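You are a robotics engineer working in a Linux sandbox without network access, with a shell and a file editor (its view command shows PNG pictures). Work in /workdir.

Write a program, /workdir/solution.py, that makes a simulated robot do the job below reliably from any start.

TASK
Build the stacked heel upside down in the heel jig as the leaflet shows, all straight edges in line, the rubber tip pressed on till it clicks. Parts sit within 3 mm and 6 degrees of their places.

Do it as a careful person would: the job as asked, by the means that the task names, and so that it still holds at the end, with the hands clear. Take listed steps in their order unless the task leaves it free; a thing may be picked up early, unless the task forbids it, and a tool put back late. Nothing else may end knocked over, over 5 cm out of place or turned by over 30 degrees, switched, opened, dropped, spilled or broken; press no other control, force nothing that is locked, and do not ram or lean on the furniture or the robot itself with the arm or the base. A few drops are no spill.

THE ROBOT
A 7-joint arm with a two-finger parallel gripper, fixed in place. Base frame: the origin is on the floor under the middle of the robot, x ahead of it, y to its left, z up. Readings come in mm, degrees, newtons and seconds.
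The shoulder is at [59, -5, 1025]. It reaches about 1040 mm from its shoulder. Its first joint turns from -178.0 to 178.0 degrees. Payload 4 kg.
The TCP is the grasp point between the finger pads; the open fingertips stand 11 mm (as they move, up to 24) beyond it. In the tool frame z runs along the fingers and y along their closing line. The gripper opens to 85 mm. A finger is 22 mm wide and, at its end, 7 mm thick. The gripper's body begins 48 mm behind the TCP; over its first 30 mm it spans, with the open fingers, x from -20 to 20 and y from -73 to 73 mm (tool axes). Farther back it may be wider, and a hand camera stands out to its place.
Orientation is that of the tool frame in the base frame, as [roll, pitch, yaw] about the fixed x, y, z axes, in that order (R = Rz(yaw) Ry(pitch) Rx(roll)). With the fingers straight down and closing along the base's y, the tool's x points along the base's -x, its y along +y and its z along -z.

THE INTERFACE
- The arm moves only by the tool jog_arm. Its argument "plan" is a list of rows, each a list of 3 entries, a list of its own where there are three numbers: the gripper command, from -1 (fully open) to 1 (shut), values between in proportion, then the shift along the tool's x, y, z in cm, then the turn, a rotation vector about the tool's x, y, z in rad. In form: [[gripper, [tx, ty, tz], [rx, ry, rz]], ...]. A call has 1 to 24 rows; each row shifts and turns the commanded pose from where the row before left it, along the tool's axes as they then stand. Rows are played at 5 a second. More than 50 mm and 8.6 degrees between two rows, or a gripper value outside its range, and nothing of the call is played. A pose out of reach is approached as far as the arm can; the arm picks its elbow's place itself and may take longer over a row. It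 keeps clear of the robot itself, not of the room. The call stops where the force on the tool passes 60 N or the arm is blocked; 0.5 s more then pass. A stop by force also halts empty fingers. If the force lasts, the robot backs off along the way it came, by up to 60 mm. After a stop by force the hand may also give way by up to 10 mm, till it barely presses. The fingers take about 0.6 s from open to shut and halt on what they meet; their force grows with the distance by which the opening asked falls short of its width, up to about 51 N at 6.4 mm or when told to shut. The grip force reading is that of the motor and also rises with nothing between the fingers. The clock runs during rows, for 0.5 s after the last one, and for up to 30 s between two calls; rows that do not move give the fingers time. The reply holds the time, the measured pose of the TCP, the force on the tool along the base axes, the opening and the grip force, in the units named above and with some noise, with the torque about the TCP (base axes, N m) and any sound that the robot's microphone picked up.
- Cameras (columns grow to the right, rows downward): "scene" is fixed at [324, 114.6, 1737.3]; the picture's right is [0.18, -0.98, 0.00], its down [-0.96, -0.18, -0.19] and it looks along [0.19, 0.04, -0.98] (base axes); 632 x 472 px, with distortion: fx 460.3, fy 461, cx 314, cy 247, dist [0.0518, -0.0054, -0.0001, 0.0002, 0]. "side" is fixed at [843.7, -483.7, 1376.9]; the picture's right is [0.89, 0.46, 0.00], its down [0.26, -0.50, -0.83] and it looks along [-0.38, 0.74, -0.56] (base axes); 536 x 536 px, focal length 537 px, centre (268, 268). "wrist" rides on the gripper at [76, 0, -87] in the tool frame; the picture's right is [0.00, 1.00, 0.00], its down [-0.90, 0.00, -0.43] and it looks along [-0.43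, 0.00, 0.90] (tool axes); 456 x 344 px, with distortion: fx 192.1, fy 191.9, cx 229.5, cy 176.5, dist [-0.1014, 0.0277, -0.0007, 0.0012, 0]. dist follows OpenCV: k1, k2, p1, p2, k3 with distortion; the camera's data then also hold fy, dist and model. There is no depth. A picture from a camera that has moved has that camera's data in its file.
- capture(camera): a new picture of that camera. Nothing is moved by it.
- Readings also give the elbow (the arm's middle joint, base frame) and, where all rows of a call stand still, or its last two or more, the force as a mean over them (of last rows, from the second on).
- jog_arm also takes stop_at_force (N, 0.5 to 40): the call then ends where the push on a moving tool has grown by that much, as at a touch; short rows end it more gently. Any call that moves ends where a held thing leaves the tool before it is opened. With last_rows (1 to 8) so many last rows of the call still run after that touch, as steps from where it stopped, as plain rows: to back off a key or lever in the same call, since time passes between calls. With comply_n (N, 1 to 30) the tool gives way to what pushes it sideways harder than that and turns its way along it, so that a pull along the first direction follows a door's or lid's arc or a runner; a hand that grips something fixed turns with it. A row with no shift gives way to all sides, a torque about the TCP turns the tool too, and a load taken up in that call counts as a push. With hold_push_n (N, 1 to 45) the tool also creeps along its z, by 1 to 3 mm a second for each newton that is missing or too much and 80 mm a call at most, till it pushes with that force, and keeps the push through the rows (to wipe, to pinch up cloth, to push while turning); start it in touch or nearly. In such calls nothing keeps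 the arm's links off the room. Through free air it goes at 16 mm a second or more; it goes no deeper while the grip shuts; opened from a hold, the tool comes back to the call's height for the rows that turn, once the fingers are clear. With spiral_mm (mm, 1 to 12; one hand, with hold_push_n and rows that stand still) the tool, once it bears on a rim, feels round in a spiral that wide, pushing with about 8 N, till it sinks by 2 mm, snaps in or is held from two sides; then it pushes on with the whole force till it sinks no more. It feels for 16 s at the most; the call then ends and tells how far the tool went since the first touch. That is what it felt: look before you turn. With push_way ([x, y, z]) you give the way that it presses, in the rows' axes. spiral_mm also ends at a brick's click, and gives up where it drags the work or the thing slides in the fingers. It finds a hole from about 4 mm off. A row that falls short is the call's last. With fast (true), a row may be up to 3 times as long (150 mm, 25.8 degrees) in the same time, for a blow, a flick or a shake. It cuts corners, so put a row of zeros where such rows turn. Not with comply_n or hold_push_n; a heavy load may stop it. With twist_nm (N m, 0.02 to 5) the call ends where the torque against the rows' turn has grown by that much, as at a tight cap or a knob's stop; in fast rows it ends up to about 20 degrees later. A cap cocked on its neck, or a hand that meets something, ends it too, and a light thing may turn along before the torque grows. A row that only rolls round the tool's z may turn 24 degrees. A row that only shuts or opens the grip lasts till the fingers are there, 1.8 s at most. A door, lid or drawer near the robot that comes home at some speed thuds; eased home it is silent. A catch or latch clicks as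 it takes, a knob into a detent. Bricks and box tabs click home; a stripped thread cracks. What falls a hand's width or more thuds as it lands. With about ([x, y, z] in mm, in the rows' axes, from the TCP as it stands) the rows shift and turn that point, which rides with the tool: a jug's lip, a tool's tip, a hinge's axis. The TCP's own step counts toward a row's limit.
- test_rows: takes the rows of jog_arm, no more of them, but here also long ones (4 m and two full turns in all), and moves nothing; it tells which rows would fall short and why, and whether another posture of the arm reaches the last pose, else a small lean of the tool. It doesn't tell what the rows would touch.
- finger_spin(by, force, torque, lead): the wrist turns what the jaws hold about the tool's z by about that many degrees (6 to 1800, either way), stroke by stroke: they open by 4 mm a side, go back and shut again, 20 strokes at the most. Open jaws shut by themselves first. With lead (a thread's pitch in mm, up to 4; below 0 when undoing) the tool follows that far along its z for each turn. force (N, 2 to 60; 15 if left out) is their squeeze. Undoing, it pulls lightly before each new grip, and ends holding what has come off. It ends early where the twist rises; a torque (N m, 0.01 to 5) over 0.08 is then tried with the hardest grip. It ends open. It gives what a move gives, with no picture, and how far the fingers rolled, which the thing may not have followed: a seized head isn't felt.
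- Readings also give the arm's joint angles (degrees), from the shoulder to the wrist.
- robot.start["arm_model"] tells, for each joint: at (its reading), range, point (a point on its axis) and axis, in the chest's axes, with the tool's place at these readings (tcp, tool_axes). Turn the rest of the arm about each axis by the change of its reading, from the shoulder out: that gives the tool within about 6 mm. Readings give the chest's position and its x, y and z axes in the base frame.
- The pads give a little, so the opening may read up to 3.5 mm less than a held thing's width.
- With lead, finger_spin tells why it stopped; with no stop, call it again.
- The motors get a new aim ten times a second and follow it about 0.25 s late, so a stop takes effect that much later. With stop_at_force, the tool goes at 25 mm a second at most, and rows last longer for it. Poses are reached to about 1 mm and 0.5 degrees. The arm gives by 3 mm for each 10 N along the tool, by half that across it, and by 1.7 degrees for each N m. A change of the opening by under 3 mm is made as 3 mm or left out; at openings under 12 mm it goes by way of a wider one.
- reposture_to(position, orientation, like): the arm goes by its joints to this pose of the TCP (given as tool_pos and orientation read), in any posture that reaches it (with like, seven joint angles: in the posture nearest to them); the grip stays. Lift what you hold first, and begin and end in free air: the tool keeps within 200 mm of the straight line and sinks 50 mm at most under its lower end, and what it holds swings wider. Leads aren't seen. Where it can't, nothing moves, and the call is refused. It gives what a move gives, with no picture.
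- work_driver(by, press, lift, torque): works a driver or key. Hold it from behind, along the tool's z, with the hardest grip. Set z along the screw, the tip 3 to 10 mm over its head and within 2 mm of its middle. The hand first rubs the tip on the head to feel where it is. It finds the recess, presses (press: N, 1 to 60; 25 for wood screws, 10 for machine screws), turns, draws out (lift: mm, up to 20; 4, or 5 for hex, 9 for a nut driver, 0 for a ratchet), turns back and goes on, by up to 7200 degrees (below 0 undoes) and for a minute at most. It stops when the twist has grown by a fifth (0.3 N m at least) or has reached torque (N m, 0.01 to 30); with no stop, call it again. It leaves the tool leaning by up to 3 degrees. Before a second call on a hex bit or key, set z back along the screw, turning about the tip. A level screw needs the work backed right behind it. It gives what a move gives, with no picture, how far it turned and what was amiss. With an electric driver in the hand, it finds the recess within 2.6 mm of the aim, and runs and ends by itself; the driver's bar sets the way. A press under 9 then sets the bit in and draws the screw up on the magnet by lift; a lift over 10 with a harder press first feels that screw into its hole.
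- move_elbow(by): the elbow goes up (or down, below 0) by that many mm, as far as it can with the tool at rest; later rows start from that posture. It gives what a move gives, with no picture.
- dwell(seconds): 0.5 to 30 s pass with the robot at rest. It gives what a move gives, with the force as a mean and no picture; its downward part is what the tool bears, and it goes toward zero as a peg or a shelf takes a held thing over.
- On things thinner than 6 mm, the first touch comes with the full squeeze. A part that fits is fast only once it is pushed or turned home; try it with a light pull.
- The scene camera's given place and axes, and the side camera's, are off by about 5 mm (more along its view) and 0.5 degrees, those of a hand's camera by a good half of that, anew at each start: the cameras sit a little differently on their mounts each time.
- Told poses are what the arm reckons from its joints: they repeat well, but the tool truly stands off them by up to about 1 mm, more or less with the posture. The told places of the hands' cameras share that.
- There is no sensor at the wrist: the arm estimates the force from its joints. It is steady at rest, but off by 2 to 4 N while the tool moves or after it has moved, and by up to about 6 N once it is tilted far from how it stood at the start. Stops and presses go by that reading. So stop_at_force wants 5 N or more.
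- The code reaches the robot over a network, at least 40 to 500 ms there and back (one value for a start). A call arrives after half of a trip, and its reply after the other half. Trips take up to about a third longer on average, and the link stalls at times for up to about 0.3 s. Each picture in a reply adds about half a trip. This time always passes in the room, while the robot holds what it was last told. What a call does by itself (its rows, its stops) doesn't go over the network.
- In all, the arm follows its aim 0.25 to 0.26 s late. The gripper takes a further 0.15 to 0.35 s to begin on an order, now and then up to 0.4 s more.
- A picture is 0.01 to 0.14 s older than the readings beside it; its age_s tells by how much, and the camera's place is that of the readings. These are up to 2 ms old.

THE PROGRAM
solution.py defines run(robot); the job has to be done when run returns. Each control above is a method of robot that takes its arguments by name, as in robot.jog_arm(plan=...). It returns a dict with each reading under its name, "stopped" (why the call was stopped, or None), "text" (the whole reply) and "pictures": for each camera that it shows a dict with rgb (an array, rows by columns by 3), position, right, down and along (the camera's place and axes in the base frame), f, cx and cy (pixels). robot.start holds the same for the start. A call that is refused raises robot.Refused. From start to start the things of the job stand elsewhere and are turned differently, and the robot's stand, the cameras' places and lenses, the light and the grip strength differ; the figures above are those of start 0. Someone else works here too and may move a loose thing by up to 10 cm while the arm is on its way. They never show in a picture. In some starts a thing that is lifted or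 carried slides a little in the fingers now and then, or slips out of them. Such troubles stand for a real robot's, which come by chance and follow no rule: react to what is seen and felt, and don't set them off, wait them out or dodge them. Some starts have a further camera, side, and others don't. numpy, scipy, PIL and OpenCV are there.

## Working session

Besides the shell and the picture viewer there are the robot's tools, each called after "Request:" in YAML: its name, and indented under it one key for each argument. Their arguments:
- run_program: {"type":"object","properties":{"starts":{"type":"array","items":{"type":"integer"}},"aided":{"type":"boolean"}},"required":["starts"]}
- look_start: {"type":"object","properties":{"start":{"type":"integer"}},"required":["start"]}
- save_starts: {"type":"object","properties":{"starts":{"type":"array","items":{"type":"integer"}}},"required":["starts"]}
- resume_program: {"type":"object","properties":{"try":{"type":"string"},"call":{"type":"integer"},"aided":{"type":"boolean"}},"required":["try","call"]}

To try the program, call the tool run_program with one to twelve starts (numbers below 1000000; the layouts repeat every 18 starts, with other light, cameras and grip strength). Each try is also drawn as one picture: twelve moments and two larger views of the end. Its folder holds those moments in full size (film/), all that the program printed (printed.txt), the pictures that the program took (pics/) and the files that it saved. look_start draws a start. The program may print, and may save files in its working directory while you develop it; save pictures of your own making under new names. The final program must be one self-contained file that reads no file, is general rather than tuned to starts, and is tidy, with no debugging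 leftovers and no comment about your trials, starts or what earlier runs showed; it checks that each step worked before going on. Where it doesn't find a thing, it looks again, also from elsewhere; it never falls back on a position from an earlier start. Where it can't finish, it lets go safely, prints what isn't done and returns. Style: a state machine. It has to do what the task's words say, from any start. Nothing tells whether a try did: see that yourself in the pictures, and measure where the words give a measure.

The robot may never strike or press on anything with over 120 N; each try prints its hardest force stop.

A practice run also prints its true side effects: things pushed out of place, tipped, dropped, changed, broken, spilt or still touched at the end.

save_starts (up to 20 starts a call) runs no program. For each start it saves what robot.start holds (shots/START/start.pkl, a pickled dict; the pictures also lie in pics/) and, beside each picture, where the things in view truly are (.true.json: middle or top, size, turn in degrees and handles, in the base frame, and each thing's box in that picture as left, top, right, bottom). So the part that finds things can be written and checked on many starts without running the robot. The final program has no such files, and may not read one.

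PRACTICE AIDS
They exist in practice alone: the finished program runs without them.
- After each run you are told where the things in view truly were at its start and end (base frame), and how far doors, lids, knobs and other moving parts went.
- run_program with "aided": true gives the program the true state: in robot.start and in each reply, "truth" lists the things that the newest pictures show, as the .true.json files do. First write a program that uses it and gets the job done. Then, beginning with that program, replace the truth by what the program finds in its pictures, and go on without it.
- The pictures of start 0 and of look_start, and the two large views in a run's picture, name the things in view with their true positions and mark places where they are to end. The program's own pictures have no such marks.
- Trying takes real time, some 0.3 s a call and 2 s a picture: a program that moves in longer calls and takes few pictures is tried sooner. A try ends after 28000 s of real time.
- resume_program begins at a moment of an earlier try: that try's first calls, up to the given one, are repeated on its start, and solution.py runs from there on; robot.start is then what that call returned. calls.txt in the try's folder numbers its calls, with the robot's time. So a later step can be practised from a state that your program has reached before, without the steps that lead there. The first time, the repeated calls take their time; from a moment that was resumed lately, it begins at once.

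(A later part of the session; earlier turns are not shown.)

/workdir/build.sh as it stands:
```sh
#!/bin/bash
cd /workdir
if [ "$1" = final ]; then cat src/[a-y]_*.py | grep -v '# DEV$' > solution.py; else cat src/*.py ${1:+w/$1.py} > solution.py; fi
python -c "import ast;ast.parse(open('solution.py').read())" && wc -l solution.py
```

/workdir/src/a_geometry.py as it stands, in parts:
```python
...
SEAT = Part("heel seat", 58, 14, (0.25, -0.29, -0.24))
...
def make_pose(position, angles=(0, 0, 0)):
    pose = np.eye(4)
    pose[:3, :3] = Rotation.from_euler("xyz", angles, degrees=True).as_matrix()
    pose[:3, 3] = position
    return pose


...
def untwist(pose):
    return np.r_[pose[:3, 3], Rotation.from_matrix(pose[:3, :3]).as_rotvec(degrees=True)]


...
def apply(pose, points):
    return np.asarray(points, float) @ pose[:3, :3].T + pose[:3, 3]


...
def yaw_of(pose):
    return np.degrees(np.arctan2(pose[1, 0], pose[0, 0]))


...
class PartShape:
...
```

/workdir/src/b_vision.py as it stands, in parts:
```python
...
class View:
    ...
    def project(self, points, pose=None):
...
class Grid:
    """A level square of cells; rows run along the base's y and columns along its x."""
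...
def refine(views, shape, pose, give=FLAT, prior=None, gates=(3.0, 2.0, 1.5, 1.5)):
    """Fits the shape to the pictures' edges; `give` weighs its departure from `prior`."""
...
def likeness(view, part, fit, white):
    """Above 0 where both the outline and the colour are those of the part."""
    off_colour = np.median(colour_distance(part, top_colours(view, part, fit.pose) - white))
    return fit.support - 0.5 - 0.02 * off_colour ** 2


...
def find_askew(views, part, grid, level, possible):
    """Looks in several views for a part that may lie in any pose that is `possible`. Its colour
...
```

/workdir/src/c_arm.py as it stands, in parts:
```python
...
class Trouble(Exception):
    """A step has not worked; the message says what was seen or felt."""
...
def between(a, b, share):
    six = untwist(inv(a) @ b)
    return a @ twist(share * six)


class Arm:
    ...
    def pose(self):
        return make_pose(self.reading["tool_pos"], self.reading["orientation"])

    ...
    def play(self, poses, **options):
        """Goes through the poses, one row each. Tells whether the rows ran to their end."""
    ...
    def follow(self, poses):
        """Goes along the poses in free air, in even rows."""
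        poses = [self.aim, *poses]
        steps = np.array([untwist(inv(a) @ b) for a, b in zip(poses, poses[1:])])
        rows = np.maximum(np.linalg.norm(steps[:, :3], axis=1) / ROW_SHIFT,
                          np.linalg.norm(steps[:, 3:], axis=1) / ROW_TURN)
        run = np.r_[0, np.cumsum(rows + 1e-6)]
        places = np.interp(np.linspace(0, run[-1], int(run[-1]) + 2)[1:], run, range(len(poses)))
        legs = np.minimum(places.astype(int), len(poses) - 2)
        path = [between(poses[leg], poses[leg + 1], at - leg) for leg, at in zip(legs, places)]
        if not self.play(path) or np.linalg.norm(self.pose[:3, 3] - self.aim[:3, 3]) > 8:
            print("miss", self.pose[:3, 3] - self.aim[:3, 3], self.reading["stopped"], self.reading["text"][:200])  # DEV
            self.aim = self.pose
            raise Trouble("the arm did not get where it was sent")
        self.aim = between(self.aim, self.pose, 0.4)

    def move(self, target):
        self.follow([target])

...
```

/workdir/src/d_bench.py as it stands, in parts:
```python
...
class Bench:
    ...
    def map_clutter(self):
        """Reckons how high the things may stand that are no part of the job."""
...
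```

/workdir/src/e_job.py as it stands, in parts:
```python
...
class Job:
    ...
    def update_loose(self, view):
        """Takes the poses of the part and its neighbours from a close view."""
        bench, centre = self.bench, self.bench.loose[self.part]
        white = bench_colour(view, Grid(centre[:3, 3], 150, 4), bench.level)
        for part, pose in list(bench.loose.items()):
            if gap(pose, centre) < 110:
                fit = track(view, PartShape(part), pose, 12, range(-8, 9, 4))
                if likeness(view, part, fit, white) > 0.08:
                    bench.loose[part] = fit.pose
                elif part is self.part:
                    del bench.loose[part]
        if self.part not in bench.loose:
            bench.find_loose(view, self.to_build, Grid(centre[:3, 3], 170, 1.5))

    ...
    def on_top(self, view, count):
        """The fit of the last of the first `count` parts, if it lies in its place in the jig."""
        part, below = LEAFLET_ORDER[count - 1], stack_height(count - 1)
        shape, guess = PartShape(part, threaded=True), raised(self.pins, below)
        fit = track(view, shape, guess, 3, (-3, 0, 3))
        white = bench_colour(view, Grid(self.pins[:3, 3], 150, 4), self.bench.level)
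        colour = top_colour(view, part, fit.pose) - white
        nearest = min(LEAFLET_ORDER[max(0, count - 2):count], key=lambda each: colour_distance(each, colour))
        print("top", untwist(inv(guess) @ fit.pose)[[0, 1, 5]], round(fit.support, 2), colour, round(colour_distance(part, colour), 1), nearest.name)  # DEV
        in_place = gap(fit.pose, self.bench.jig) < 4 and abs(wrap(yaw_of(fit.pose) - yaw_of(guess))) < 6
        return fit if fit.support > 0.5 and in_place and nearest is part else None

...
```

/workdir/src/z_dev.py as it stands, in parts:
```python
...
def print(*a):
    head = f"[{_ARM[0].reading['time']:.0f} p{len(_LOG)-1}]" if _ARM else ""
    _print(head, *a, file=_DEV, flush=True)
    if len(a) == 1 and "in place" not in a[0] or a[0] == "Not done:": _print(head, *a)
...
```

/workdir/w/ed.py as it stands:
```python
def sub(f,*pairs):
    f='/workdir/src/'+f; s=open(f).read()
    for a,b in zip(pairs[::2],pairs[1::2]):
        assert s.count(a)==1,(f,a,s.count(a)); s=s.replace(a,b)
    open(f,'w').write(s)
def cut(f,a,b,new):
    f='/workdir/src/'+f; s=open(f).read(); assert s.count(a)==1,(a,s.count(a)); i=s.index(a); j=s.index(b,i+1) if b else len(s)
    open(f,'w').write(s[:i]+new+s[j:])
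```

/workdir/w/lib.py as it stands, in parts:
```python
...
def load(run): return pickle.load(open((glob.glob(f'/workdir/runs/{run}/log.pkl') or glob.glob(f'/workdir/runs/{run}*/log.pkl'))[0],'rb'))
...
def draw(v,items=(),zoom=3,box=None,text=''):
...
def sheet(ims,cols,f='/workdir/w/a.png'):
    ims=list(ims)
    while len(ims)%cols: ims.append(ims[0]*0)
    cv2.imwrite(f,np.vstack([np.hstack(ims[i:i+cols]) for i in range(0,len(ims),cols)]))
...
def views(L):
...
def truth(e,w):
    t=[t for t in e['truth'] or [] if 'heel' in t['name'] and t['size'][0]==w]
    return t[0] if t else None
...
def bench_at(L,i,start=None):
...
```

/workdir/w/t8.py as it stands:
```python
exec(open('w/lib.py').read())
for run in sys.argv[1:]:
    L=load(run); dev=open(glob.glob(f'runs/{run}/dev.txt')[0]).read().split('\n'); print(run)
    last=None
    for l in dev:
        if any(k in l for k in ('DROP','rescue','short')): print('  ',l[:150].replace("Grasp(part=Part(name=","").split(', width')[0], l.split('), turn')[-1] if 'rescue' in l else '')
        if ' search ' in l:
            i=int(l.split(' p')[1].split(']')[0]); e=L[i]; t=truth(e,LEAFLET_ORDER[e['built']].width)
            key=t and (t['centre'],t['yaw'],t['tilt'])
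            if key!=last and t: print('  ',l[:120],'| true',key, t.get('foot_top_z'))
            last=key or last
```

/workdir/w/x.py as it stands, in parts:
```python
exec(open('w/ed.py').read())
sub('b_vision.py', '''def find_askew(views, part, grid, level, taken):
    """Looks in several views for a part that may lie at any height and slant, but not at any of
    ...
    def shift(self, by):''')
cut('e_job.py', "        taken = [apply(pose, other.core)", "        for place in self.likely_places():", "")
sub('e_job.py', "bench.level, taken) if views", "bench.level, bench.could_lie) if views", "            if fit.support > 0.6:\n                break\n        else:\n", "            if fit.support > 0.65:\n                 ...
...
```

```bash
cd /workdir && sed -n 8,200p runs/024_start10/dev.txt | cut -c1-330 | sed 's/Grasp(part=Part(name=//; s/width=.*), turn/turn/'
```

```text
[50 p7] mount [-1.98  0.42 -0.98 -0.5   0.1  -0.06] [544.44 360.86 739.53] -45.12
[50 p7] from [348.19 358.31 739.53   0.     0.   141.48]
[56 p7] drag [22.5  38.97  0.  ] 52.5 180
[59 p7] dragged 52.4 [0.8, -1.8, 7.1] None
[85 p11] search [369.45 401.07 739.53] 0.75 [371.06 400.77 739.88  -0.02  -0.14 140.25]
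[97 p12] grasp 0 0 12 True
[103 p12] ground True 0.4
[105 p13] pre [-0.47  0.35 -0.14 -0.1   0.1  -0.03]
[109 p14] shut 60.1 60.0 [ 0.07  0.17  0.    0.    0.   -0.17] 0.71
[110 p14]    ! {'stopped in row 19': 'the held thing left the tool; the commanded pose is now the measured one'} [468.4, 406.7, 795.2] 7.2 [38.9, 51.1, -11.0, 76.2, 10.4, 53.6, -48.5]
[115 p14] PLACE: the part slipped out of the fingers.
[142 p18] search [452.5  403.24 739.53] 0.7 [453.34 403.41 741.2    2.36  -0.52  22.43]
[152 p19] grasp 135 0 12 True
[158 p19] ground True 2.32
[160 p20] pre [-0.64 -0.67 -0.27  0.1  -0.01  6.14]
[164 p21] shut 68.4 69.1 [0.57 3.   0.   0.   0.   3.82] 0.37
[169 p22] held [ 0.59  0.49  0.19 -1.68 -1.67 -1.59] 0.53
[169 p22] jig [-0.14  0.26  0.    0.    0.    0.03] 0.85
[172 p23] held [ 0.63  0.37  0.13 -1.08 -1.07 -0.14] 0.51
[172 p23] line [-0.46  0.03 -0.3   0.44  0.61  1.46]
[174 p24] held [ 0.66  0.28  0.17 -1.42 -1.41 -0.04] 0.53
[174 p24] line [-0.12  0.27  0.21 -0.13 -0.18  0.56]
[178 p24] entry [0. 0.] True [ 0.53  0.    6.1  -0.11 -0.09  0.04] [1.3, -0.3, 1.1]
[180 p25] held [-0.85  4.26  1.12 -2.29 -2.26  6.64] 0.56
[180 p25] line [-2.32  4.51  1.85 -0.37 -0.88  6.72]
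[182 p26] held [-2.07  5.66  2.59 -2.17 -2.14  6.17] 0.48
[182 p26] PLACE: the part no longer lies in the fingers as it was gripped.
[190 p26] set [421.0, 301.4, 765.4] [19.6, 46.8, -28.8, 102.5, 31.3, 36.8, 23.2] stopped in row 9: the force on the tool changed by as much as was asked; the commanded pose now lies on the row's line, as far along as the tool got
[199 p27] grasp 90 0 12 True
[206 p27] ground True 0.16
[208 p28] pre [ 0.05 -0.29  0.04 -0.2  -0.1  -0.56]
[212 p29] shut 58.0 58.0 [-0.4  -0.04  0.    0.    0.   -0.12] 0.74
[216 p30] held [-0.1  -0.02 -0.01  0.15 -0.    0.2 ] 0.72
[216 p30] jig [0.05 0.1  0.   0.   0.   0.07] 0.86
[219 p31] held [ 0.05 -0.15 -0.03  0.74 -0.01  0.1 ] 0.72
[219 p31] line [ 0.28  0.18  0.26  0.43 -0.17 -0.13]
[224 p31] entry [0. 0.] False [ 0.23  0.31  0.07  0.57  0.05 -0.15] [0.0, -0.2, 2.5]
[229 p32] top [0.17 1.08 2.72] 0.74 [ 0.24 -0.26 -0.17] 0.7 heel seat
[229 p32] pins [-0.58  1.61 -0.17] 0.59 [-0.27  0.58 -0.05]
[229 p32] The heel seat is in place.
[229 p32] from [ 538.8   502.71  739.53   -0.     -0.   -103.62]
[236 p32] drag [-38.97  22.5    0.  ] 7.8 180
[239 p32] dragged 7.9 [2.9, -0.3, 6.5] None
[240 p32] miss [-3.1  -1.9  -8.13] None time: 240.5
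tool_pos: [504.3, 523.2, 795.7]
orientation: [179.9, -0.1, 46.5]
contact_force: [-0.9, 1.2, -1.8]
moment: [-0.02, -0.01, -0.02]
opening: 0.0
grasp_force: 28.6
joint angles: [45.2, 67.1, -1
[240 p32] RECOVER: the arm did not get where it was sent.
[266 p36] search [501.71 526.03 739.53] 0.93 [ 502.56  525.21  740.52    0.24    0.63 -102.04]
[274 p37] grasp 90 0 12 True
[280 p37] ground False 0.21
[282 p38] pre [-0.37  0.65  0.55 -0.1  -0.2   0.32]
[286 p39] shut 56.2 56.0 [-1.24  0.08  0.    0.    0.    0.36] 0.87
[292 p40] held [ 0.05  2.26  0.34 -0.26 -0.01  1.25] 0.91
[292 p40] top [0.56 0.33 2.69] 0.79 [ 0.24 -0.27 -0.23] 0.3 heel seat
[292 p40] pins [-0.16  1.66 -0.27] 0.59 [-0.22  0.85 -0.16]
[295 p41] held [ 0.09  2.59  0.73 -0.04 -0.01  1.28] 0.84
[295 p41] line [-0.5   0.52  1.26 -0.07  0.   -0.07]
[297 p42] held [ 0.11  2.46  0.57 -0.12 -0.01  1.24] 0.83
[297 p42] line [ 0.59 -0.26 -0.3  -0.13  0.01 -0.14]
[301 p42] entry [0. 0.] False [ 0.55 -0.07 52.36  0.33 -0.18 -0.12] [-0.2, 0.2, 0.0]
[305 p42] down [ 0.12  0.53 14.36  0.23  0.02 -0.12] home 14 [0.0, -1.1, 5.4]
[311 p43] top [-0.01  0.91  0.02] 0.97 [ 0.25 -0.11 -0.6 ] 0.8 brown lift
[311 p43] pins [-0.32  1.29 -0.16] 0.89 [-0.32  0.75 -0.16]
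[311 p43] The brown lift is in place.
[311 p43] from [589.8  425.29 739.53   0.     0.   -38.49]
[319 p43] drag [ 0. 45.  0.] 7.9 164
[322 p43] dragged 7.9 [1.1, -2.1, 8.8] None
[348 p47] search [590.72 470.12 739.53] 0.92 [590.73 469.58 739.01  -2.29  -0.02 -37.45]
[355 p48] grasp 90 8 12 False
[361 p48] ground False 0.03
[363 p49] pre [-0.49  0.41 -0.26  0.08 -0.1  -0.57]
[367 p50] shut 54.0 54.0 [-0.81  0.09  0.    0.    0.   -0.05] 0.7
[374 p50] set [440.0, 466.4, 762.3] [38.8, 54.1, -20.1, 80.8, 22.1, 40.9, -3.1] stopped in row 10: the force on the tool changed by as much as was asked; the commanded pose now lies on the row's line, as far along as the tool got
[380 p51] grasp 90 0 12 True
[386 p51] ground True 0.24
[387 p52] pre [-0.11  0.05 -0.3  -0.   -0.    1.05]
[391 p53] shut 54.0 54.0 [-0.54 -0.06  0.    0.    0.    0.52] 0.87
[396 p54] held [-0.03 -0.05  0.01 -0.31 -0.   -0.24] 0.92
[396 p54] top [-0.29  1.01  0.07] 0.97 [ 0.25 -0.12 -0.63] 0.7 brown lift
[396 p54] pins [-0.64  1.18 -0.23] 0.85 [-0.61  0.64 -0.22]
[399 p55] held [-0.12  3.06  0.22  3.09  0.03 -1.13] 0.96
[399 p55] line [-0.56  3.33  0.41  3.59 -0.41 -0.74]
[401 p56] held [-0.14  3.12  0.29  3.2   0.03 -1.09] 0.95
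[401 p56] line [ 0.36  0.91  0.2   1.    0.11 -0.28]
[405 p56] entry [0. 0.] False [ 0.42  0.33 52.75  0.3  -0.06 -0.28] [0.5, -0.9, -0.2]
[408 p56] down [ 0.35  0.54 21.85  0.3  -0.06 -0.28] home 22 [-3.1, -1.9, 2.9]
[414 p57] top [-0.64  0.71 -0.07] 0.79 [ 0.09 -0.11  0.12] 1.3 cream lift
[414 p57] pins [-1.33  0.99 -0.21] 0.78 [-1.17  0.48 -0.21]
[414 p57] The cream lift is in place.
[421 p57] Not done: red lift, tan lift, blue lift, rubber tip
```

```bash
cd /workdir && cat > w/e1.py <<'EOF'
exec(open('w/ed.py').read())
cut('c_arm.py','''        if not self.play(path) or np.linalg.norm(''','''    def move(self''','''        ended = self.play(path)
        miss = np.linalg.norm(self.pose[:3, 3] - self.aim[:3, 3])
        self.aim = between(self.aim, self.pose, 0.4 if miss < 5 else 1)
        if miss > 5: print("miss", miss)  # DEV
        if not ended or miss > 15:
            raise Trouble("the arm did not get where it was sent")

''')
sub('b_vision.py','return fit.support - 0.5 - 0.02','return fit.support - 0.57 - 0.02')
sub('e_job.py','white) > 0.08:','white) > 0:','fit if fit.support > 0.5 and in_place','fit if fit.support > 0.42 and in_place')
EOF
python w/e1.py; ./build.sh drop
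```

```text
1892 solution.py
```

Request:
run_program:
  starts: [1,10,16,2,4,6]
  aided: true

```text
start 1: the program crashed; ended at 2611 s after 1451 calls; force stops 0; side effects: none; picture: runs/025_start1/film.png
truly, at the start (base frame, mm): heel seat middle [797.0, 255.0, 769.0], turned 125.0 degrees; heel lift middle [725.0, 174.0, 744.0], turned 85.0 degrees; heel lift middle [509.0, 303.0, 744.0], turned 141.0 degrees; heel lift middle [629.0, 418.0, 744.0], turned 88.0 degrees; heel lift middle [455.0, 371.0, 744.0], turned -84.0 degrees; heel lift middle [505.0, 193.0, 744.0], turned 82.0 degrees; rubber heel tip middle [642.0, 103.0, 745.0], turned -173.0 degrees
truly, at the end (base frame, mm): heel seat middle [620.0, 295.0, 781.0], turned -45.0 degrees; heel lift middle [620.0, 294.0, 770.0], turned -44.0 degrees; heel lift middle [619.0, 294.0, 778.0], turned 136.0 degrees; heel lift middle [619.0, 293.0, 786.0], turned -45.0 degrees; heel lift middle [617.0, 293.0, 794.0], turned -45.0 degrees; heel lift middle [617.0, 292.0, 802.0], turned -44.0 degrees; rubber heel tip middle [616.0, 291.0, 812.0], turned -45.0 degrees; leaflet middle [788.0, 480.0, 873.0], turned -45.0 degrees; letter s type middle [353.0, 523.0, 752.0], turned -40.0 degrees; letter r type middle [396.0, 566.0, 752.0], turned 131.0 degrees; letter t type middle [311.0, 481.0, 752.0], turned -35.0 degrees; thumb nut middle [410.0, 636.0, 747.0], turned -135.0 degrees; letter u type middle [311.0, 566.0, 752.0], turned -130.0 degrees; letter e type middle [353.0, 608.0, 752.0], turned 45.0 degrees; letter a type middle [269.0, 523.0, 752.0], turned 135.0 degrees
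[80 p10] SHIFT: the part slipped out of the fingers.
[142 p17] PLACE: dropped heel seat on purpose.
[1743 p142] PLACE: dropped brown lift on purpose.
[1873 p158] PLACE: dropped cream lift on purpose.
[2008 p175] PLACE: dropped red lift on purpose.
[2147 p192] PLACE: dropped tan lift on purpose.
[2300 p209] PLACE: dropped blue lift on purpose.
[2450 p227] PLACE: dropped rubber tip on purpose.
[2488 p231] RETRIEVE: the fingers did not get hold of the rubber tip.
too long

start 10: the program ran to its end; ended at 1256 s after 956 calls; force stops 0; side effects: none; picture: runs/025_start10/film.png
truly, at the start (base frame, mm): heel seat middle [346.0, 353.0, 769.0], turned 142.0 degrees; heel lift middle [544.0, 501.0, 744.0], turned -102.0 degrees; heel lift middle [592.0, 428.0, 744.0], turned -37.0 degrees; heel lift middle [675.0, 374.0, 744.0], turned 27.0 degrees; heel lift middle [245.0, 477.0, 744.0], turned 47.0 degrees; heel lift middle [559.0, 201.0, 744.0], turned -133.0 degrees; rubber heel tip middle [778.0, 178.0, 745.0], turned 172.0 degrees
truly, at the end (base frame, mm): heel seat middle [550.0, 366.0, 781.0], turned -45.0 degrees; heel lift middle [549.0, 366.0, 770.0], turned 135.0 degrees; heel lift middle [548.0, 365.0, 778.0], turned -45.0 degrees; heel lift middle [548.0, 364.0, 786.0], turned 135.0 degrees; heel lift middle [547.0, 364.0, 794.0], turned 135.0 degrees; heel lift middle [546.0, 363.0, 802.0], turned -45.0 degrees; rubber heel tip middle [545.0, 362.0, 812.0], turned -45.0 degrees
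[75 p10] PLACE: the part slipped out of the fingers.
[234 p31] PLACE: dropped brown lift on purpose.
[370 p48] PLACE: dropped cream lift on purpose.
[659 p91] PLACE: dropped red lift on purpose.
[794 p108] PLACE: dropped tan lift on purpose.
[973 p142] PLACE: dropped blue lift on purpose.
[1129 p162] PLACE: dropped rubber tip on purpose.
[1249 p178] The rubber tip is pressed on.
[1256 p178] The heel is built.

start 16: the program ran to its end; ended at 1356 s after 753 calls; force stops 0; side effects: none; picture: runs/025_start16/film.png
truly, at the start (base frame, mm): heel seat middle [405.0, 592.0, 769.0], turned -88.0 degrees; heel lift middle [670.0, 106.0, 744.0], turned -135.0 degrees; heel lift middle [473.0, 402.0, 744.0], turned 132.0 degrees; heel lift middle [601.0, 202.0, 744.0], turned -129.0 degrees; heel lift middle [353.0, 243.0, 744.0], turned 48.0 degrees; heel lift middle [561.0, 72.0, 744.0], turned -137.0 degrees; rubber heel tip middle [636.0, 19.0, 745.0], turned -7.0 degrees; leaflet middle [680.0, 477.0, 873.0], turned -45.0 degrees; letter s type middle [212.0, 523.0, 752.0], turned -40.0 degrees; letter r type middle [254.0, 566.0, 752.0], turned 131.0 degrees; letter t type middle [170.0, 481.0, 752.0], turned -35.0 degrees; thumb nut middle [269.0, 636.0, 747.0], turned -135.0 degrees; letter u type middle [170.0, 566.0, 752.0], turned -130.0 degrees; letter e type middle [212.0, 608.0, 752.0], turned 45.0 degrees; letter a type middle [127.0, 523.0, 752.0], turned 135.0 degrees
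truly, at the end (base frame, mm): heel seat middle [479.0, 295.0, 781.0], turned -45.0 degrees; heel lift middle [478.0, 295.0, 770.0], turned 135.0 degrees; heel lift middle [477.0, 294.0, 778.0], turned 135.0 degrees; heel lift middle [476.0, 293.0, 786.0], turned -46.0 degrees; heel lift middle [476.0, 292.0, 794.0], turned 134.0 degrees; heel lift middle [476.0, 292.0, 802.0], turned -45.0 degrees; rubber heel tip middle [475.0, 291.0, 812.0], turned -45.0 degrees
[99 p10] PLACE: dropped heel seat on purpose.
[279 p28] PLACE: dropped brown lift on purpose.
[456 p45] PLACE: dropped cream lift on purpose.
[626 p62] PLACE: dropped red lift on purpose.
[794 p80] PLACE: dropped tan lift on purpose.
[1005 p101] PLACE: dropped blue lift on purpose.
[1117 p114] PLACE: dropped rubber tip on purpose.
[1205 p123] The rubber tip lies with its holes up and is turned over.
[1348 p134] The rubber tip is pressed on.
[1356 p134] The heel is built.

start 2: the program ran to its end; ended at 1087 s after 741 calls; force stops 0; side effects: none; picture: runs/025_start2/film.png
truly, at the start (base frame, mm): heel seat middle [387.0, 451.0, 769.0], turned -159.0 degrees; heel lift middle [462.0, 238.0, 744.0], turned -140.0 degrees; heel lift middle [469.0, 530.0, 744.0], turned -12.0 degrees; heel lift middle [644.0, 189.0, 744.0], turned 174.0 degrees; heel lift middle [386.0, 318.0, 744.0], turned 161.0 degrees; heel lift middle [560.0, 126.0, 744.0], turned 127.0 degrees; rubber heel tip middle [711.0, 66.0, 745.0], turned -115.0 degrees; letter t type middle [240.0, 552.0, 752.0], turned -35.0 degrees; letter s type middle [283.0, 594.0, 752.0], turned -40.0 degrees; letter r type middle [325.0, 636.0, 752.0], turned 131.0 degrees; letter a type middle [198.0, 594.0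, 752.0], turned 135.0 degrees; letter u type middle [240.0, 636.0, 752.0], turned -130.0 degrees
truly, at the end (base frame, mm): heel seat middle [550.0, 366.0, 781.0], turned -45.0 degrees; heel lift middle [549.0, 365.0, 770.0], turned 134.0 degrees; heel lift middle [549.0, 365.0, 778.0], turned 135.0 degrees; heel lift middle [547.0, 364.0, 786.0], turned -45.0 degrees; heel lift middle [546.0, 363.0, 794.0], turned 135.0 degrees; heel lift middle [547.0, 362.0, 802.0], turned 135.0 degrees; rubber heel tip middle [545.0, 362.0, 812.0], turned -45.0 degrees
[86 p10] PLACE: dropped heel seat on purpose.
[241 p29] PLACE: dropped brown lift on purpose.
[341 p42] PLACE: dropped cream lift on purpose.
[390 p49] SHIFT: the part slipped out of the fingers.
[550 p80] PLACE: dropped red lift on purpose.
[695 p97] PLACE: dropped tan lift on purpose.
[836 p114] PLACE: dropped blue lift on purpose.
[934 p127] PLACE: dropped rubber tip on purpose.
[1079 p146] The rubber tip is pressed on.
[1087 p146] The heel is built.

start 4: the program ran to its end; ended at 1080 s after 676 calls; force stops 0; side effects: none; picture: runs/025_start4/film.png
truly, at the start (base frame, mm): heel seat middle [512.0, 155.0, 769.0], turned -42.0 degrees; heel lift middle [632.0, 365.0, 744.0], turned 47.0 degrees; heel lift middle [394.0, 350.0, 744.0], turned 29.0 degrees; heel lift middle [743.0, 21.0, 744.0], turned 164.0 degrees; heel lift middle [482.0, 251.0, 744.0], turned -106.0 degrees; heel lift middle [737.0, 251.0, 744.0], turned 137.0 degrees; rubber heel tip middle [835.0, 204.0, 745.0], turned 26.0 degrees
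truly, at the end (base frame, mm): heel seat middle [585.0, 260.0, 781.0], turned -45.0 degrees; heel lift middle [584.0, 259.0, 770.0], turned -45.0 degrees; heel lift middle [584.0, 258.0, 778.0], turned 135.0 degrees; heel lift middle [583.0, 257.0, 786.0], turned -45.0 degrees; heel lift middle [583.0, 257.0, 794.0], turned -45.0 degrees; heel lift middle [582.0, 256.0, 802.0], turned -45.0 degrees; rubber heel tip middle [581.0, 255.0, 812.0], turned -45.0 degrees
[83 p10] PLACE: dropped heel seat on purpose.
[129 p14] RETRIEVE: the part slipped out of the fingers.
[295 p32] PLACE: dropped brown lift on purpose.
[403 p45] PLACE: dropped cream lift on purpose.
[508 p58] PLACE: dropped red lift on purpose.
[628 p74] PLACE: dropped tan lift on purpose.
[770 p90] PLACE: dropped blue lift on purpose.
[906 p106] PLACE: dropped rubber tip on purpose.
[944 p111] The rubber tip lies with its holes up and is turned over.
[1072 p122] The rubber tip is pressed on.
[1080 p122] The heel is built.

start 6: the program ran to its end; ended at 1417 s after 853 calls; force stops 0; side effects: none; picture: runs/025_start6/film.png
truly, at the start (base frame, mm): heel seat middle [426.0, 173.0, 769.0], turned 125.0 degrees; heel lift middle [744.0, 149.0, 744.0], turned -172.0 degrees; heel lift middle [527.0, 361.0, 744.0], turned -160.0 degrees; heel lift middle [585.0, 133.0, 744.0], turned -29.0 degrees; heel lift middle [288.0, 396.0, 744.0], turned 168.0 degrees; heel lift middle [413.0, 416.0, 744.0], turned 6.0 degrees; rubber heel tip middle [619.0, 272.0, 745.0], turned 134.0 degrees; letter t type middle [205.0, 446.0, 752.0], turned -35.0 degrees; letter s type middle [247.0, 488.0, 752.0], turned -40.0 degrees; letter r type middle [290.0, 530.0, 752.0], turned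 131.0 degrees; letter a type middle [163.0, 488.0, 752.0], turned 135.0 degrees; letter u type middle [205.0, 530.0, 752.0], turned -130.0 degrees; leaflet middle [674.0, 444.0, 873.0], turned -45.0 degrees; letter e type middle [247.0, 573.0, 752.0], turned 45.0 degrees
truly, at the end (base frame, mm): heel seat middle [514.0, 259.0, 781.0], turned -44.0 degrees; heel lift middle [514.0, 258.0, 770.0], turned -45.0 degrees; heel lift middle [514.0, 257.0, 778.0], turned -44.0 degrees; heel lift middle [512.0, 257.0, 786.0], turned -44.0 degrees; heel lift middle [512.0, 256.0, 794.0], turned 136.0 degrees; heel lift middle [511.0, 255.0, 802.0], turned 134.0 degrees; rubber heel tip middle [511.0, 255.0, 813.0], turned -44.0 degrees
[86 p10] PLACE: dropped heel seat on purpose.
[248 p27] PLACE: dropped brown lift on purpose.
[293 p31] RETRIEVE: the fingers did not get hold of the brown lift.
[421 p43] RETRIEVE: the fingers did not get hold of the brown lift.
[614 p65] PLACE: dropped cream lift on purpose.
[758 p82] PLACE: dropped red lift on purpose.
[919 p101] PLACE: dropped tan lift on purpose.
[1073 p118] PLACE: dropped blue lift on purpose.
[1245 p138] PLACE: dropped rubber tip on purpose.
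[1280 p143] The rubber tip lies with its holes up and is turned over.
[1410 p155] The rubber tip is pressed on.
[1417 p155] The heel is built.
```

```bash
cd /workdir && sed -n 14,75p runs/025_start1/dev.txt | cut -c1-210 | sed 's/Grasp(part=Part(name=//; s/width=.*), turn/turn/'; python w/t8.py 025_start1 | head -40 | cut -c1-230
```

```text
[80 p10] SHIFT: the part slipped out of the fingers.
[111 p14] search [603.16 414.5  739.56] 0.71 [ 603.85  414.37  738.76    0.12    0.47 -124.4 ]
[121 p15] grasp 90 0 12 True
[128 p15] ground True 0.38
[130 p16] pre [-0.05 -0.78 -0.92 -0.1   0.1  -0.43]
[134 p17] shut 58.1 58.0 [ 0.9   0.05  0.    0.    0.   -0.12] 0.65
[139 p17] DROP heel seat 8 88
[142 p17] PLACE: dropped heel seat on purpose.
[170 p21] search [616.72 298.86 773.22] 0.89 [614.29 297.9  756.15   6.12   4.01 -42.51]
[170 p21] rescue 'heel seat', turn=180, lean=0, play=15, clear=4.2, ahead=0) (np.float64(1.4379923297326397e-16), np.float64(0.0)) 113
[184 p21] short 0.9
[194 p21] set [467.7, 475.1, 762.8] [33.5, 65.0, -38.4, 62.7, 39.0, 63.9, 87.6] None
[223 p25] search [458.19 470.69 739.56] 0.73 [459.89 471.36 740.74  -4.35  -2.8  -19.96]
[223 p25] rescue 'heel seat', turn=90, lean=0, play=15, clear=4.2, ahead=0) (np.float64(4.163743842553189e-16), np.float64(0.0)) 18
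[237 p25] short 1.0
[246 p25] set [347.0, 397.4, 766.3] [38.2, 48.2, -25.6, 96.6, 28.8, 41.8, -5.7] stopped in row 9: the force on the tool changed by as much as was asked; the commanded pose now lies on the row's line, as far alo
[275 p29] search [344.39 393.47 739.56] 0.69 [346.85 394.77 739.86  -4.85  -3.44 -17.84]
[275 p29] rescue 'heel seat', turn=90, lean=0, play=15, clear=4.2, ahead=0) (np.float64(3.8293212878324477e-16), np.float64(0.0)) 14
[288 p29] short 0.7
[297 p29] set [436.0, 471.8, 765.1] [38.3, 59.5, -27.5, 69.5, 28.1, 57.2, -2.9] stopped in row 10: the force on the tool changed by as much as was asked; the commanded pose now lies on the row's line, as far al
[325 p33] search [432.83 469.09 739.56] 0.71 [434.46 469.19 738.78  -4.78   1.18 -25.09]
[325 p33] rescue 'heel seat', turn=90, lean=0, play=15, clear=4.2, ahead=0) (np.float64(6.755907959260888e-16), np.float64(0.0)) 13
[337 p33] short 0.5
[346 p33] set [346.7, 397.1, 762.9] [36.5, 49.3, -28.5, 96.6, 32.4, 42.5, -13.9] None
[377 p37] search [344.15 393.52 739.56] 0.73 [346.06 395.15 740.44  -4.92  -3.62 -22.73]
[377 p37] rescue 'heel seat', turn=0, lean=0, play=15, clear=4.2, ahead=0) (np.float64(-7.416796388291071e-16), np.float64(0.0)) -80
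[392 p37] short 0.3
[401 p37] set [438.8, 474.8, 764.4] [47.8, 57.1, -7.8, 68.5, 8.6, 55.0, -86.2] stopped in row 10: the force on the tool changed by as much as was asked; the commanded pose now lies on the row's line, as far alo
[431 p41] search [434.9  468.31 739.56] 0.73 [436.83 468.3  739.67  -5.55  -3.07 -28.61]
[431 p41] rescue 'heel seat', turn=0, lean=0, play=15, clear=4.2, ahead=0) (np.float64(-2.9146611236295947e-16), np.float64(0.0)) -82
[445 p41] short 0.7
[454 p41] set [348.8, 399.1, 765.7] [50.5, 45.5, -5.8, 96.3, 7.2, 38.8, -88.5] stopped in row 9: the force on the tool changed by as much as was asked; the commanded pose now lies on the row's line, as far alon
[485 p45] search [343.59 392.12 739.56] 0.73 [344.91 393.7  739.69  -5.06  -2.83 -28.69]
[485 p45] rescue 'heel seat', turn=180, lean=0, play=15, clear=4.2, ahead=0) (np.float64(-3.013800426996975e-16), np.float64(0.0)) 94
[498 p45] short 0.6
[506 p45] set [438.9, 475.3, 764.9] [33.0, 64.6, -42.8, 66.8, 43.2, 64.3, 68.3] stopped in row 9: the force on the tool changed by as much as was asked; the commanded pose now lies on the row's line, as far alo
[536 p49] search [434.24 468.67 739.56] 0.71 [435.99 469.24 739.98  -4.93  -3.14 -34.56]
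[536 p49] rescue 'heel seat', turn=180, lean=0, play=15, clear=4.2, ahead=0) (np.float64(3.201473124396458e-16), np.float64(0.0)) 92
[549 p49] short 1.5
[559 p49] set [349.3, 401.5, 767.4] [27.4, 55.6, -46.4, 94.9, 49.3, 52.2, 52.1] stopped in row 8: the force on the tool changed by as much as was asked; the commanded pose now lies on the row's line, as far alo
[586 p53] search [344.73 393.39 739.56] 0.71 [346.12 394.8  739.96  -4.81  -3.27 -33.38]
[586 p53] rescue 'heel seat', turn=135, lean=8, play=15, clear=0.8, ahead=0) (np.float64(8.0), np.float64(0.0)) 48
[599 p53] short 0.6
[608 p53] set [433.1, 472.8, 758.7] [26.5, 63.2, -45.6, 76.5, 43.9, 52.5, 21.1] stopped in row 10: the force on the tool changed by as much as was asked; the commanded pose now lies on the row's line, as far al
[636 p57] search [433.9  468.69 739.56] 0.76 [435.46 469.21 740.16  -4.44  -3.48 -36.13]
[636 p57] rescue 'heel seat', turn=135, lean=0, play=15, clear=0.8, ahead=-7) (np.float64(-4.3765702048105925e-16), np.float64(0.0)) 45
[648 p57] short 0.3
[658 p57] set [343.5, 392.6, 758.2] [27.0, 55.6, -45.8, 97.5, 50.7, 49.8, 4.1] stopped in row 10: the force on the tool changed by as much as was asked; the commanded pose now lies on the row's line, as far alo
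[688 p61] search [344.01 392.35 739.56] 0.72 [345.6  393.98 739.41  -4.76  -3.66 -35.25]
[688 p61] rescue 'heel seat', turn=45, lean=0, play=15, clear=4.2, ahead=0) (np.float64(-4.665316104176694e-16), np.float64(0.0)) -47
[701 p61] short 1.2
[710 p61] set [438.5, 469.4, 764.1] [37.6, 59.8, -28.2, 69.3, 28.5, 57.5, -64.6] stopped in row 9: the force on the tool changed by as much as was asked; the commanded pose now lies on the row's line, as far al
[741 p65] search [432.52 469.1  739.56] 0.79 [433.77 470.31 740.6   -1.26   6.54 -41.26]
[741 p65] rescue 'heel seat', turn=45, lean=8, play=15, clear=0.8, ahead=0) (np.float64(7.999999999999998), np.float64(0.0)) -48
[754 p65] short 1.0
[764 p65] set [348.2, 393.2, 759.1] [45.7, 45.3, -18.2, 103.4, 37.3, 33.1, -83.1] stopped in row 10: the force on the tool changed by as much as was asked; the commanded pose now lies on the row's line, as far 
[793 p69] search [343.82 392.7  739.56] 0.73 [344.53 394.56 739.29  -1.93   6.34 -43.91]
[793 p69] rescue 'heel seat', turn=90, lean=0, play=15, clear=4.2, ahead=0) (np.float64(2.734880219604453e-16), np.float64(0.0)) -4
[808 p69] short 1.1
[817 p69] set [437.4, 472.0, 766.0] [37.1, 60.2, -30.2, 68.9, 30.3, 58.4, -23.3] stopped in row 10: the force on the tool changed by as much as was asked; the commanded pose now lies on the row's line, as far a
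[848 p73] search [433.55 468.89 739.56] 0.71 [434.61 469.74 739.99  -1.58   5.65 -42.54]
[848 p73] rescue 'heel seat', turn=225, lean=-8, play=15, clear=0.8, ahead=0) (np.float64(-8.0), np.float64(0.0)) 131
025_start1
   [111 p14] search [603.16 414.5  739.56] 0.71 [ 603.85  414.37  738.76    0.12    0.47 -124.4 ] | true ([609.0, 411.0, 769.0], -125.0, 0) [740.0, 798.0]
   [139 p17] DROP heel seat 8 88 
   [170 p21] search [616.72 298.86 773.22] 0.89 [614.29 297.9  756.15   6.12   4.01 -42.51] | true ([619.0, 299.0, 786.0], -42.0, 7) [752.0, 820.0]
   [170 p21] rescue 'heel seat' =180, lean=0, play=15, clear=4.2, ahead=0) (np.float64(1.4379923297326397e-16), np.float64(0.0)) 113
   [184 p21] short 0.9 
   [223 p25] search [458.19 470.69 739.56] 0.73 [459.89 471.36 740.74  -4.35  -2.8  -19.96] | true ([462.0, 477.0, 769.0], -20.0, 0) [740.0, 798.0]
   [223 p25] rescue 'heel seat' =90, lean=0, play=15, clear=4.2, ahead=0) (np.float64(4.163743842553189e-16), np.float64(0.0)) 18
   [237 p25] short 1.0 
   [275 p29] search [344.39 393.47 739.56] 0.69 [346.85 394.77 739.86  -4.85  -3.44 -17.84] | true ([348.0, 401.0, 769.0], -19.0, 0) [740.0, 798.0]
   [275 p29] rescue 'heel seat' =90, lean=0, play=15, clear=4.2, ahead=0) (np.float64(3.8293212878324477e-16), np.float64(0.0)) 14
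   [288 p29] short 0.7 
   [325 p33] search [432.83 469.09 739.56] 0.71 [434.46 469.19 738.78  -4.78   1.18 -25.09] | true ([437.0, 476.0, 769.0], -25.0, 0) [740.0, 798.0]
   [325 p33] rescue 'heel seat' =90, lean=0, play=15, clear=4.2, ahead=0) (np.float64(6.755907959260888e-16), np.float64(0.0)) 13
   [337 p33] short 0.5 
   [377 p37] search [344.15 393.52 739.56] 0.73 [346.06 395.15 740.44  -4.92  -3.62 -22.73] | true ([348.0, 401.0, 769.0], -23.0, 0) [740.0, 798.0]
   [377 p37] rescue 'heel seat' =0, lean=0, play=15, clear=4.2, ahead=0) (np.float64(-7.416796388291071e-16), np.float64(0.0)) -80
   [392 p37] short 0.3 
   [431 p41] search [434.9  468.31 739.56] 0.73 [436.83 468.3  739.67  -5.55  -3.07 -28.61] | true ([440.0, 475.0, 769.0], -29.0, 0) [740.0, 798.0]
   [431 p41] rescue 'heel seat' =0, lean=0, play=15, clear=4.2, ahead=0) (np.float64(-2.9146611236295947e-16), np.float64(0.0)) -82
   [445 p41] short 0.7 
   [485 p45] search [343.59 392.12 739.56] 0.73 [344.91 393.7  739.69  -5.06  -2.83 -28.69] | true ([348.0, 400.0, 769.0], -29.0, 0) [740.0, 798.0]
   [485 p45] rescue 'heel seat' =180, lean=0, play=15, clear=4.2, ahead=0) (np.float64(-3.013800426996975e-16), np.float64(0.0)) 94
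   [498 p45] short 0.6 
   [536 p49] search [434.24 468.67 739.56] 0.71 [435.99 469.24 739.98  -4.93  -3.14 -34.56] | true ([439.0, 475.0, 769.0], -35.0, 0) [740.0, 798.0]
   [536 p49] rescue 'heel seat' =180, lean=0, play=15, clear=4.2, ahead=0) (np.float64(3.201473124396458e-16), np.float64(0.0)) 92
   [549 p49] short 1.5 
   [586 p53] search [344.73 393.39 739.56] 0.71 [346.12 394.8  739.96  -4.81  -3.27 -33.38] | true ([350.0, 400.0, 769.0], -34.0, 0) [740.0, 798.0]
   [586 p53] rescue 'heel seat' =135, lean=8, play=15, clear=0.8, ahead=0) (np.float64(8.0), np.float64(0.0)) 48
   [599 p53] short 0.6 
   [636 p57] search [433.9  468.69 739.56] 0.76 [435.46 469.21 740.16  -4.44  -3.48 -36.13] | true ([439.0, 475.0, 769.0], -36.0, 0) [740.0, 798.0]
   [636 p57] rescue 'heel seat' =135, lean=0, play=15, clear=0.8, ahead=-7) (np.float64(-4.3765702048105925e-16), np.float64(0.0)) 45
   [648 p57] short 0.3 
   [688 p61] search [344.01 392.35 739.56] 0.72 [345.6  393.98 739.41  -4.76  -3.66 -35.25] | true ([349.0, 400.0, 769.0], -36.0, 0) [740.0, 798.0]
   [688 p61] rescue 'heel seat' =45, lean=0, play=15, clear=4.2, ahead=0) (np.float64(-4.665316104176694e-16), np.float64(0.0)) -47
   [701 p61] short 1.2 
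   [741 p65] search [432.52 469.1  739.56] 0.79 [433.77 470.31 740.6   -1.26   6.54 -41.26] | true ([438.0, 475.0, 769.0], -41.0, 0) [740.0, 798.0]
   [741 p65] rescue 'heel seat' =45, lean=8, play=15, clear=0.8, ahead=0) (np.float64(7.999999999999998), np.float64(0.0)) -48
   [754 p65] short 1.0 
   [793 p69] search [343.82 392.7  739.56] 0.73 [344.53 394.56 739.29  -1.93   6.34 -43.91] | true ([349.0, 399.0, 769.0], -43.0, 0) [740.0, 798.0]
```

```bash
cd /workdir && cat > w/t14.py <<'EOF'
exec(open('w/lib.py').read())
L=load('025_start1'); V=views(L); ims=[]
for i in (29,69):
    vs=[V(k) for k in (i-2,i-1,i)]; pose=L[i+1]['loose'][58]
    b,arm=bench_at(L,i,1); b.map_clutter()
    f=find_askew(vs,SEAT,Grid(np.array([344,393,739.5]),120,2),b.level,b.could_lie)
    flat=refine(vs,PartShape(SEAT),make_pose([*f.pose[:2,3],b.level],(0,0,yaw_of(f.pose))),gates=(4,3,2,1.5))
    print(f.support,untwist(f.pose),flat.support,untwist(flat.pose),truth(L[i],58))
    for pose in (f.pose,flat.pose)[:2 if i==29 else 1]:
      for v in vs:
        c=np.clip(v.project(apply(pose,[0,0,22])).astype(int),[55,50],[400,294])
        ims.append(draw(v,[(PartShape(SEAT),pose)],4,(c[0]-55,c[1]-50,c[0]+55,c[1]+50)))
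sheet(ims,3)
EOF
python w/t14.py
```

```text
0.6613681521430599 [347.73 395.21 740.36  -1.47  -9.07 -16.39] 0.7466835123183827 [346.76 395.18 739.56   0.     0.   -18.39] {'name': 'heel seat', 'centre': [348.0, 401.0, 769.0], 'size': [58.0, 60.0, 58.0], 'yaw': -19.0, 'tilt': 0, 'foot_top_z': [740.0, 798.0]}
0.7354419154596512 [344.58 394.49 739.24  -2.17   5.59 -43.79] 0.7641658752769864 [345.17 394.7  739.56   0.     0.   -42.64] {'name': 'heel seat', 'centre': [349.0, 399.0, 769.0], 'size': [58.0, 60.0, 58.0], 'yaw': -43.0, 'tilt': 0, 'foot_top_z': [740.0, 798.0]}
```

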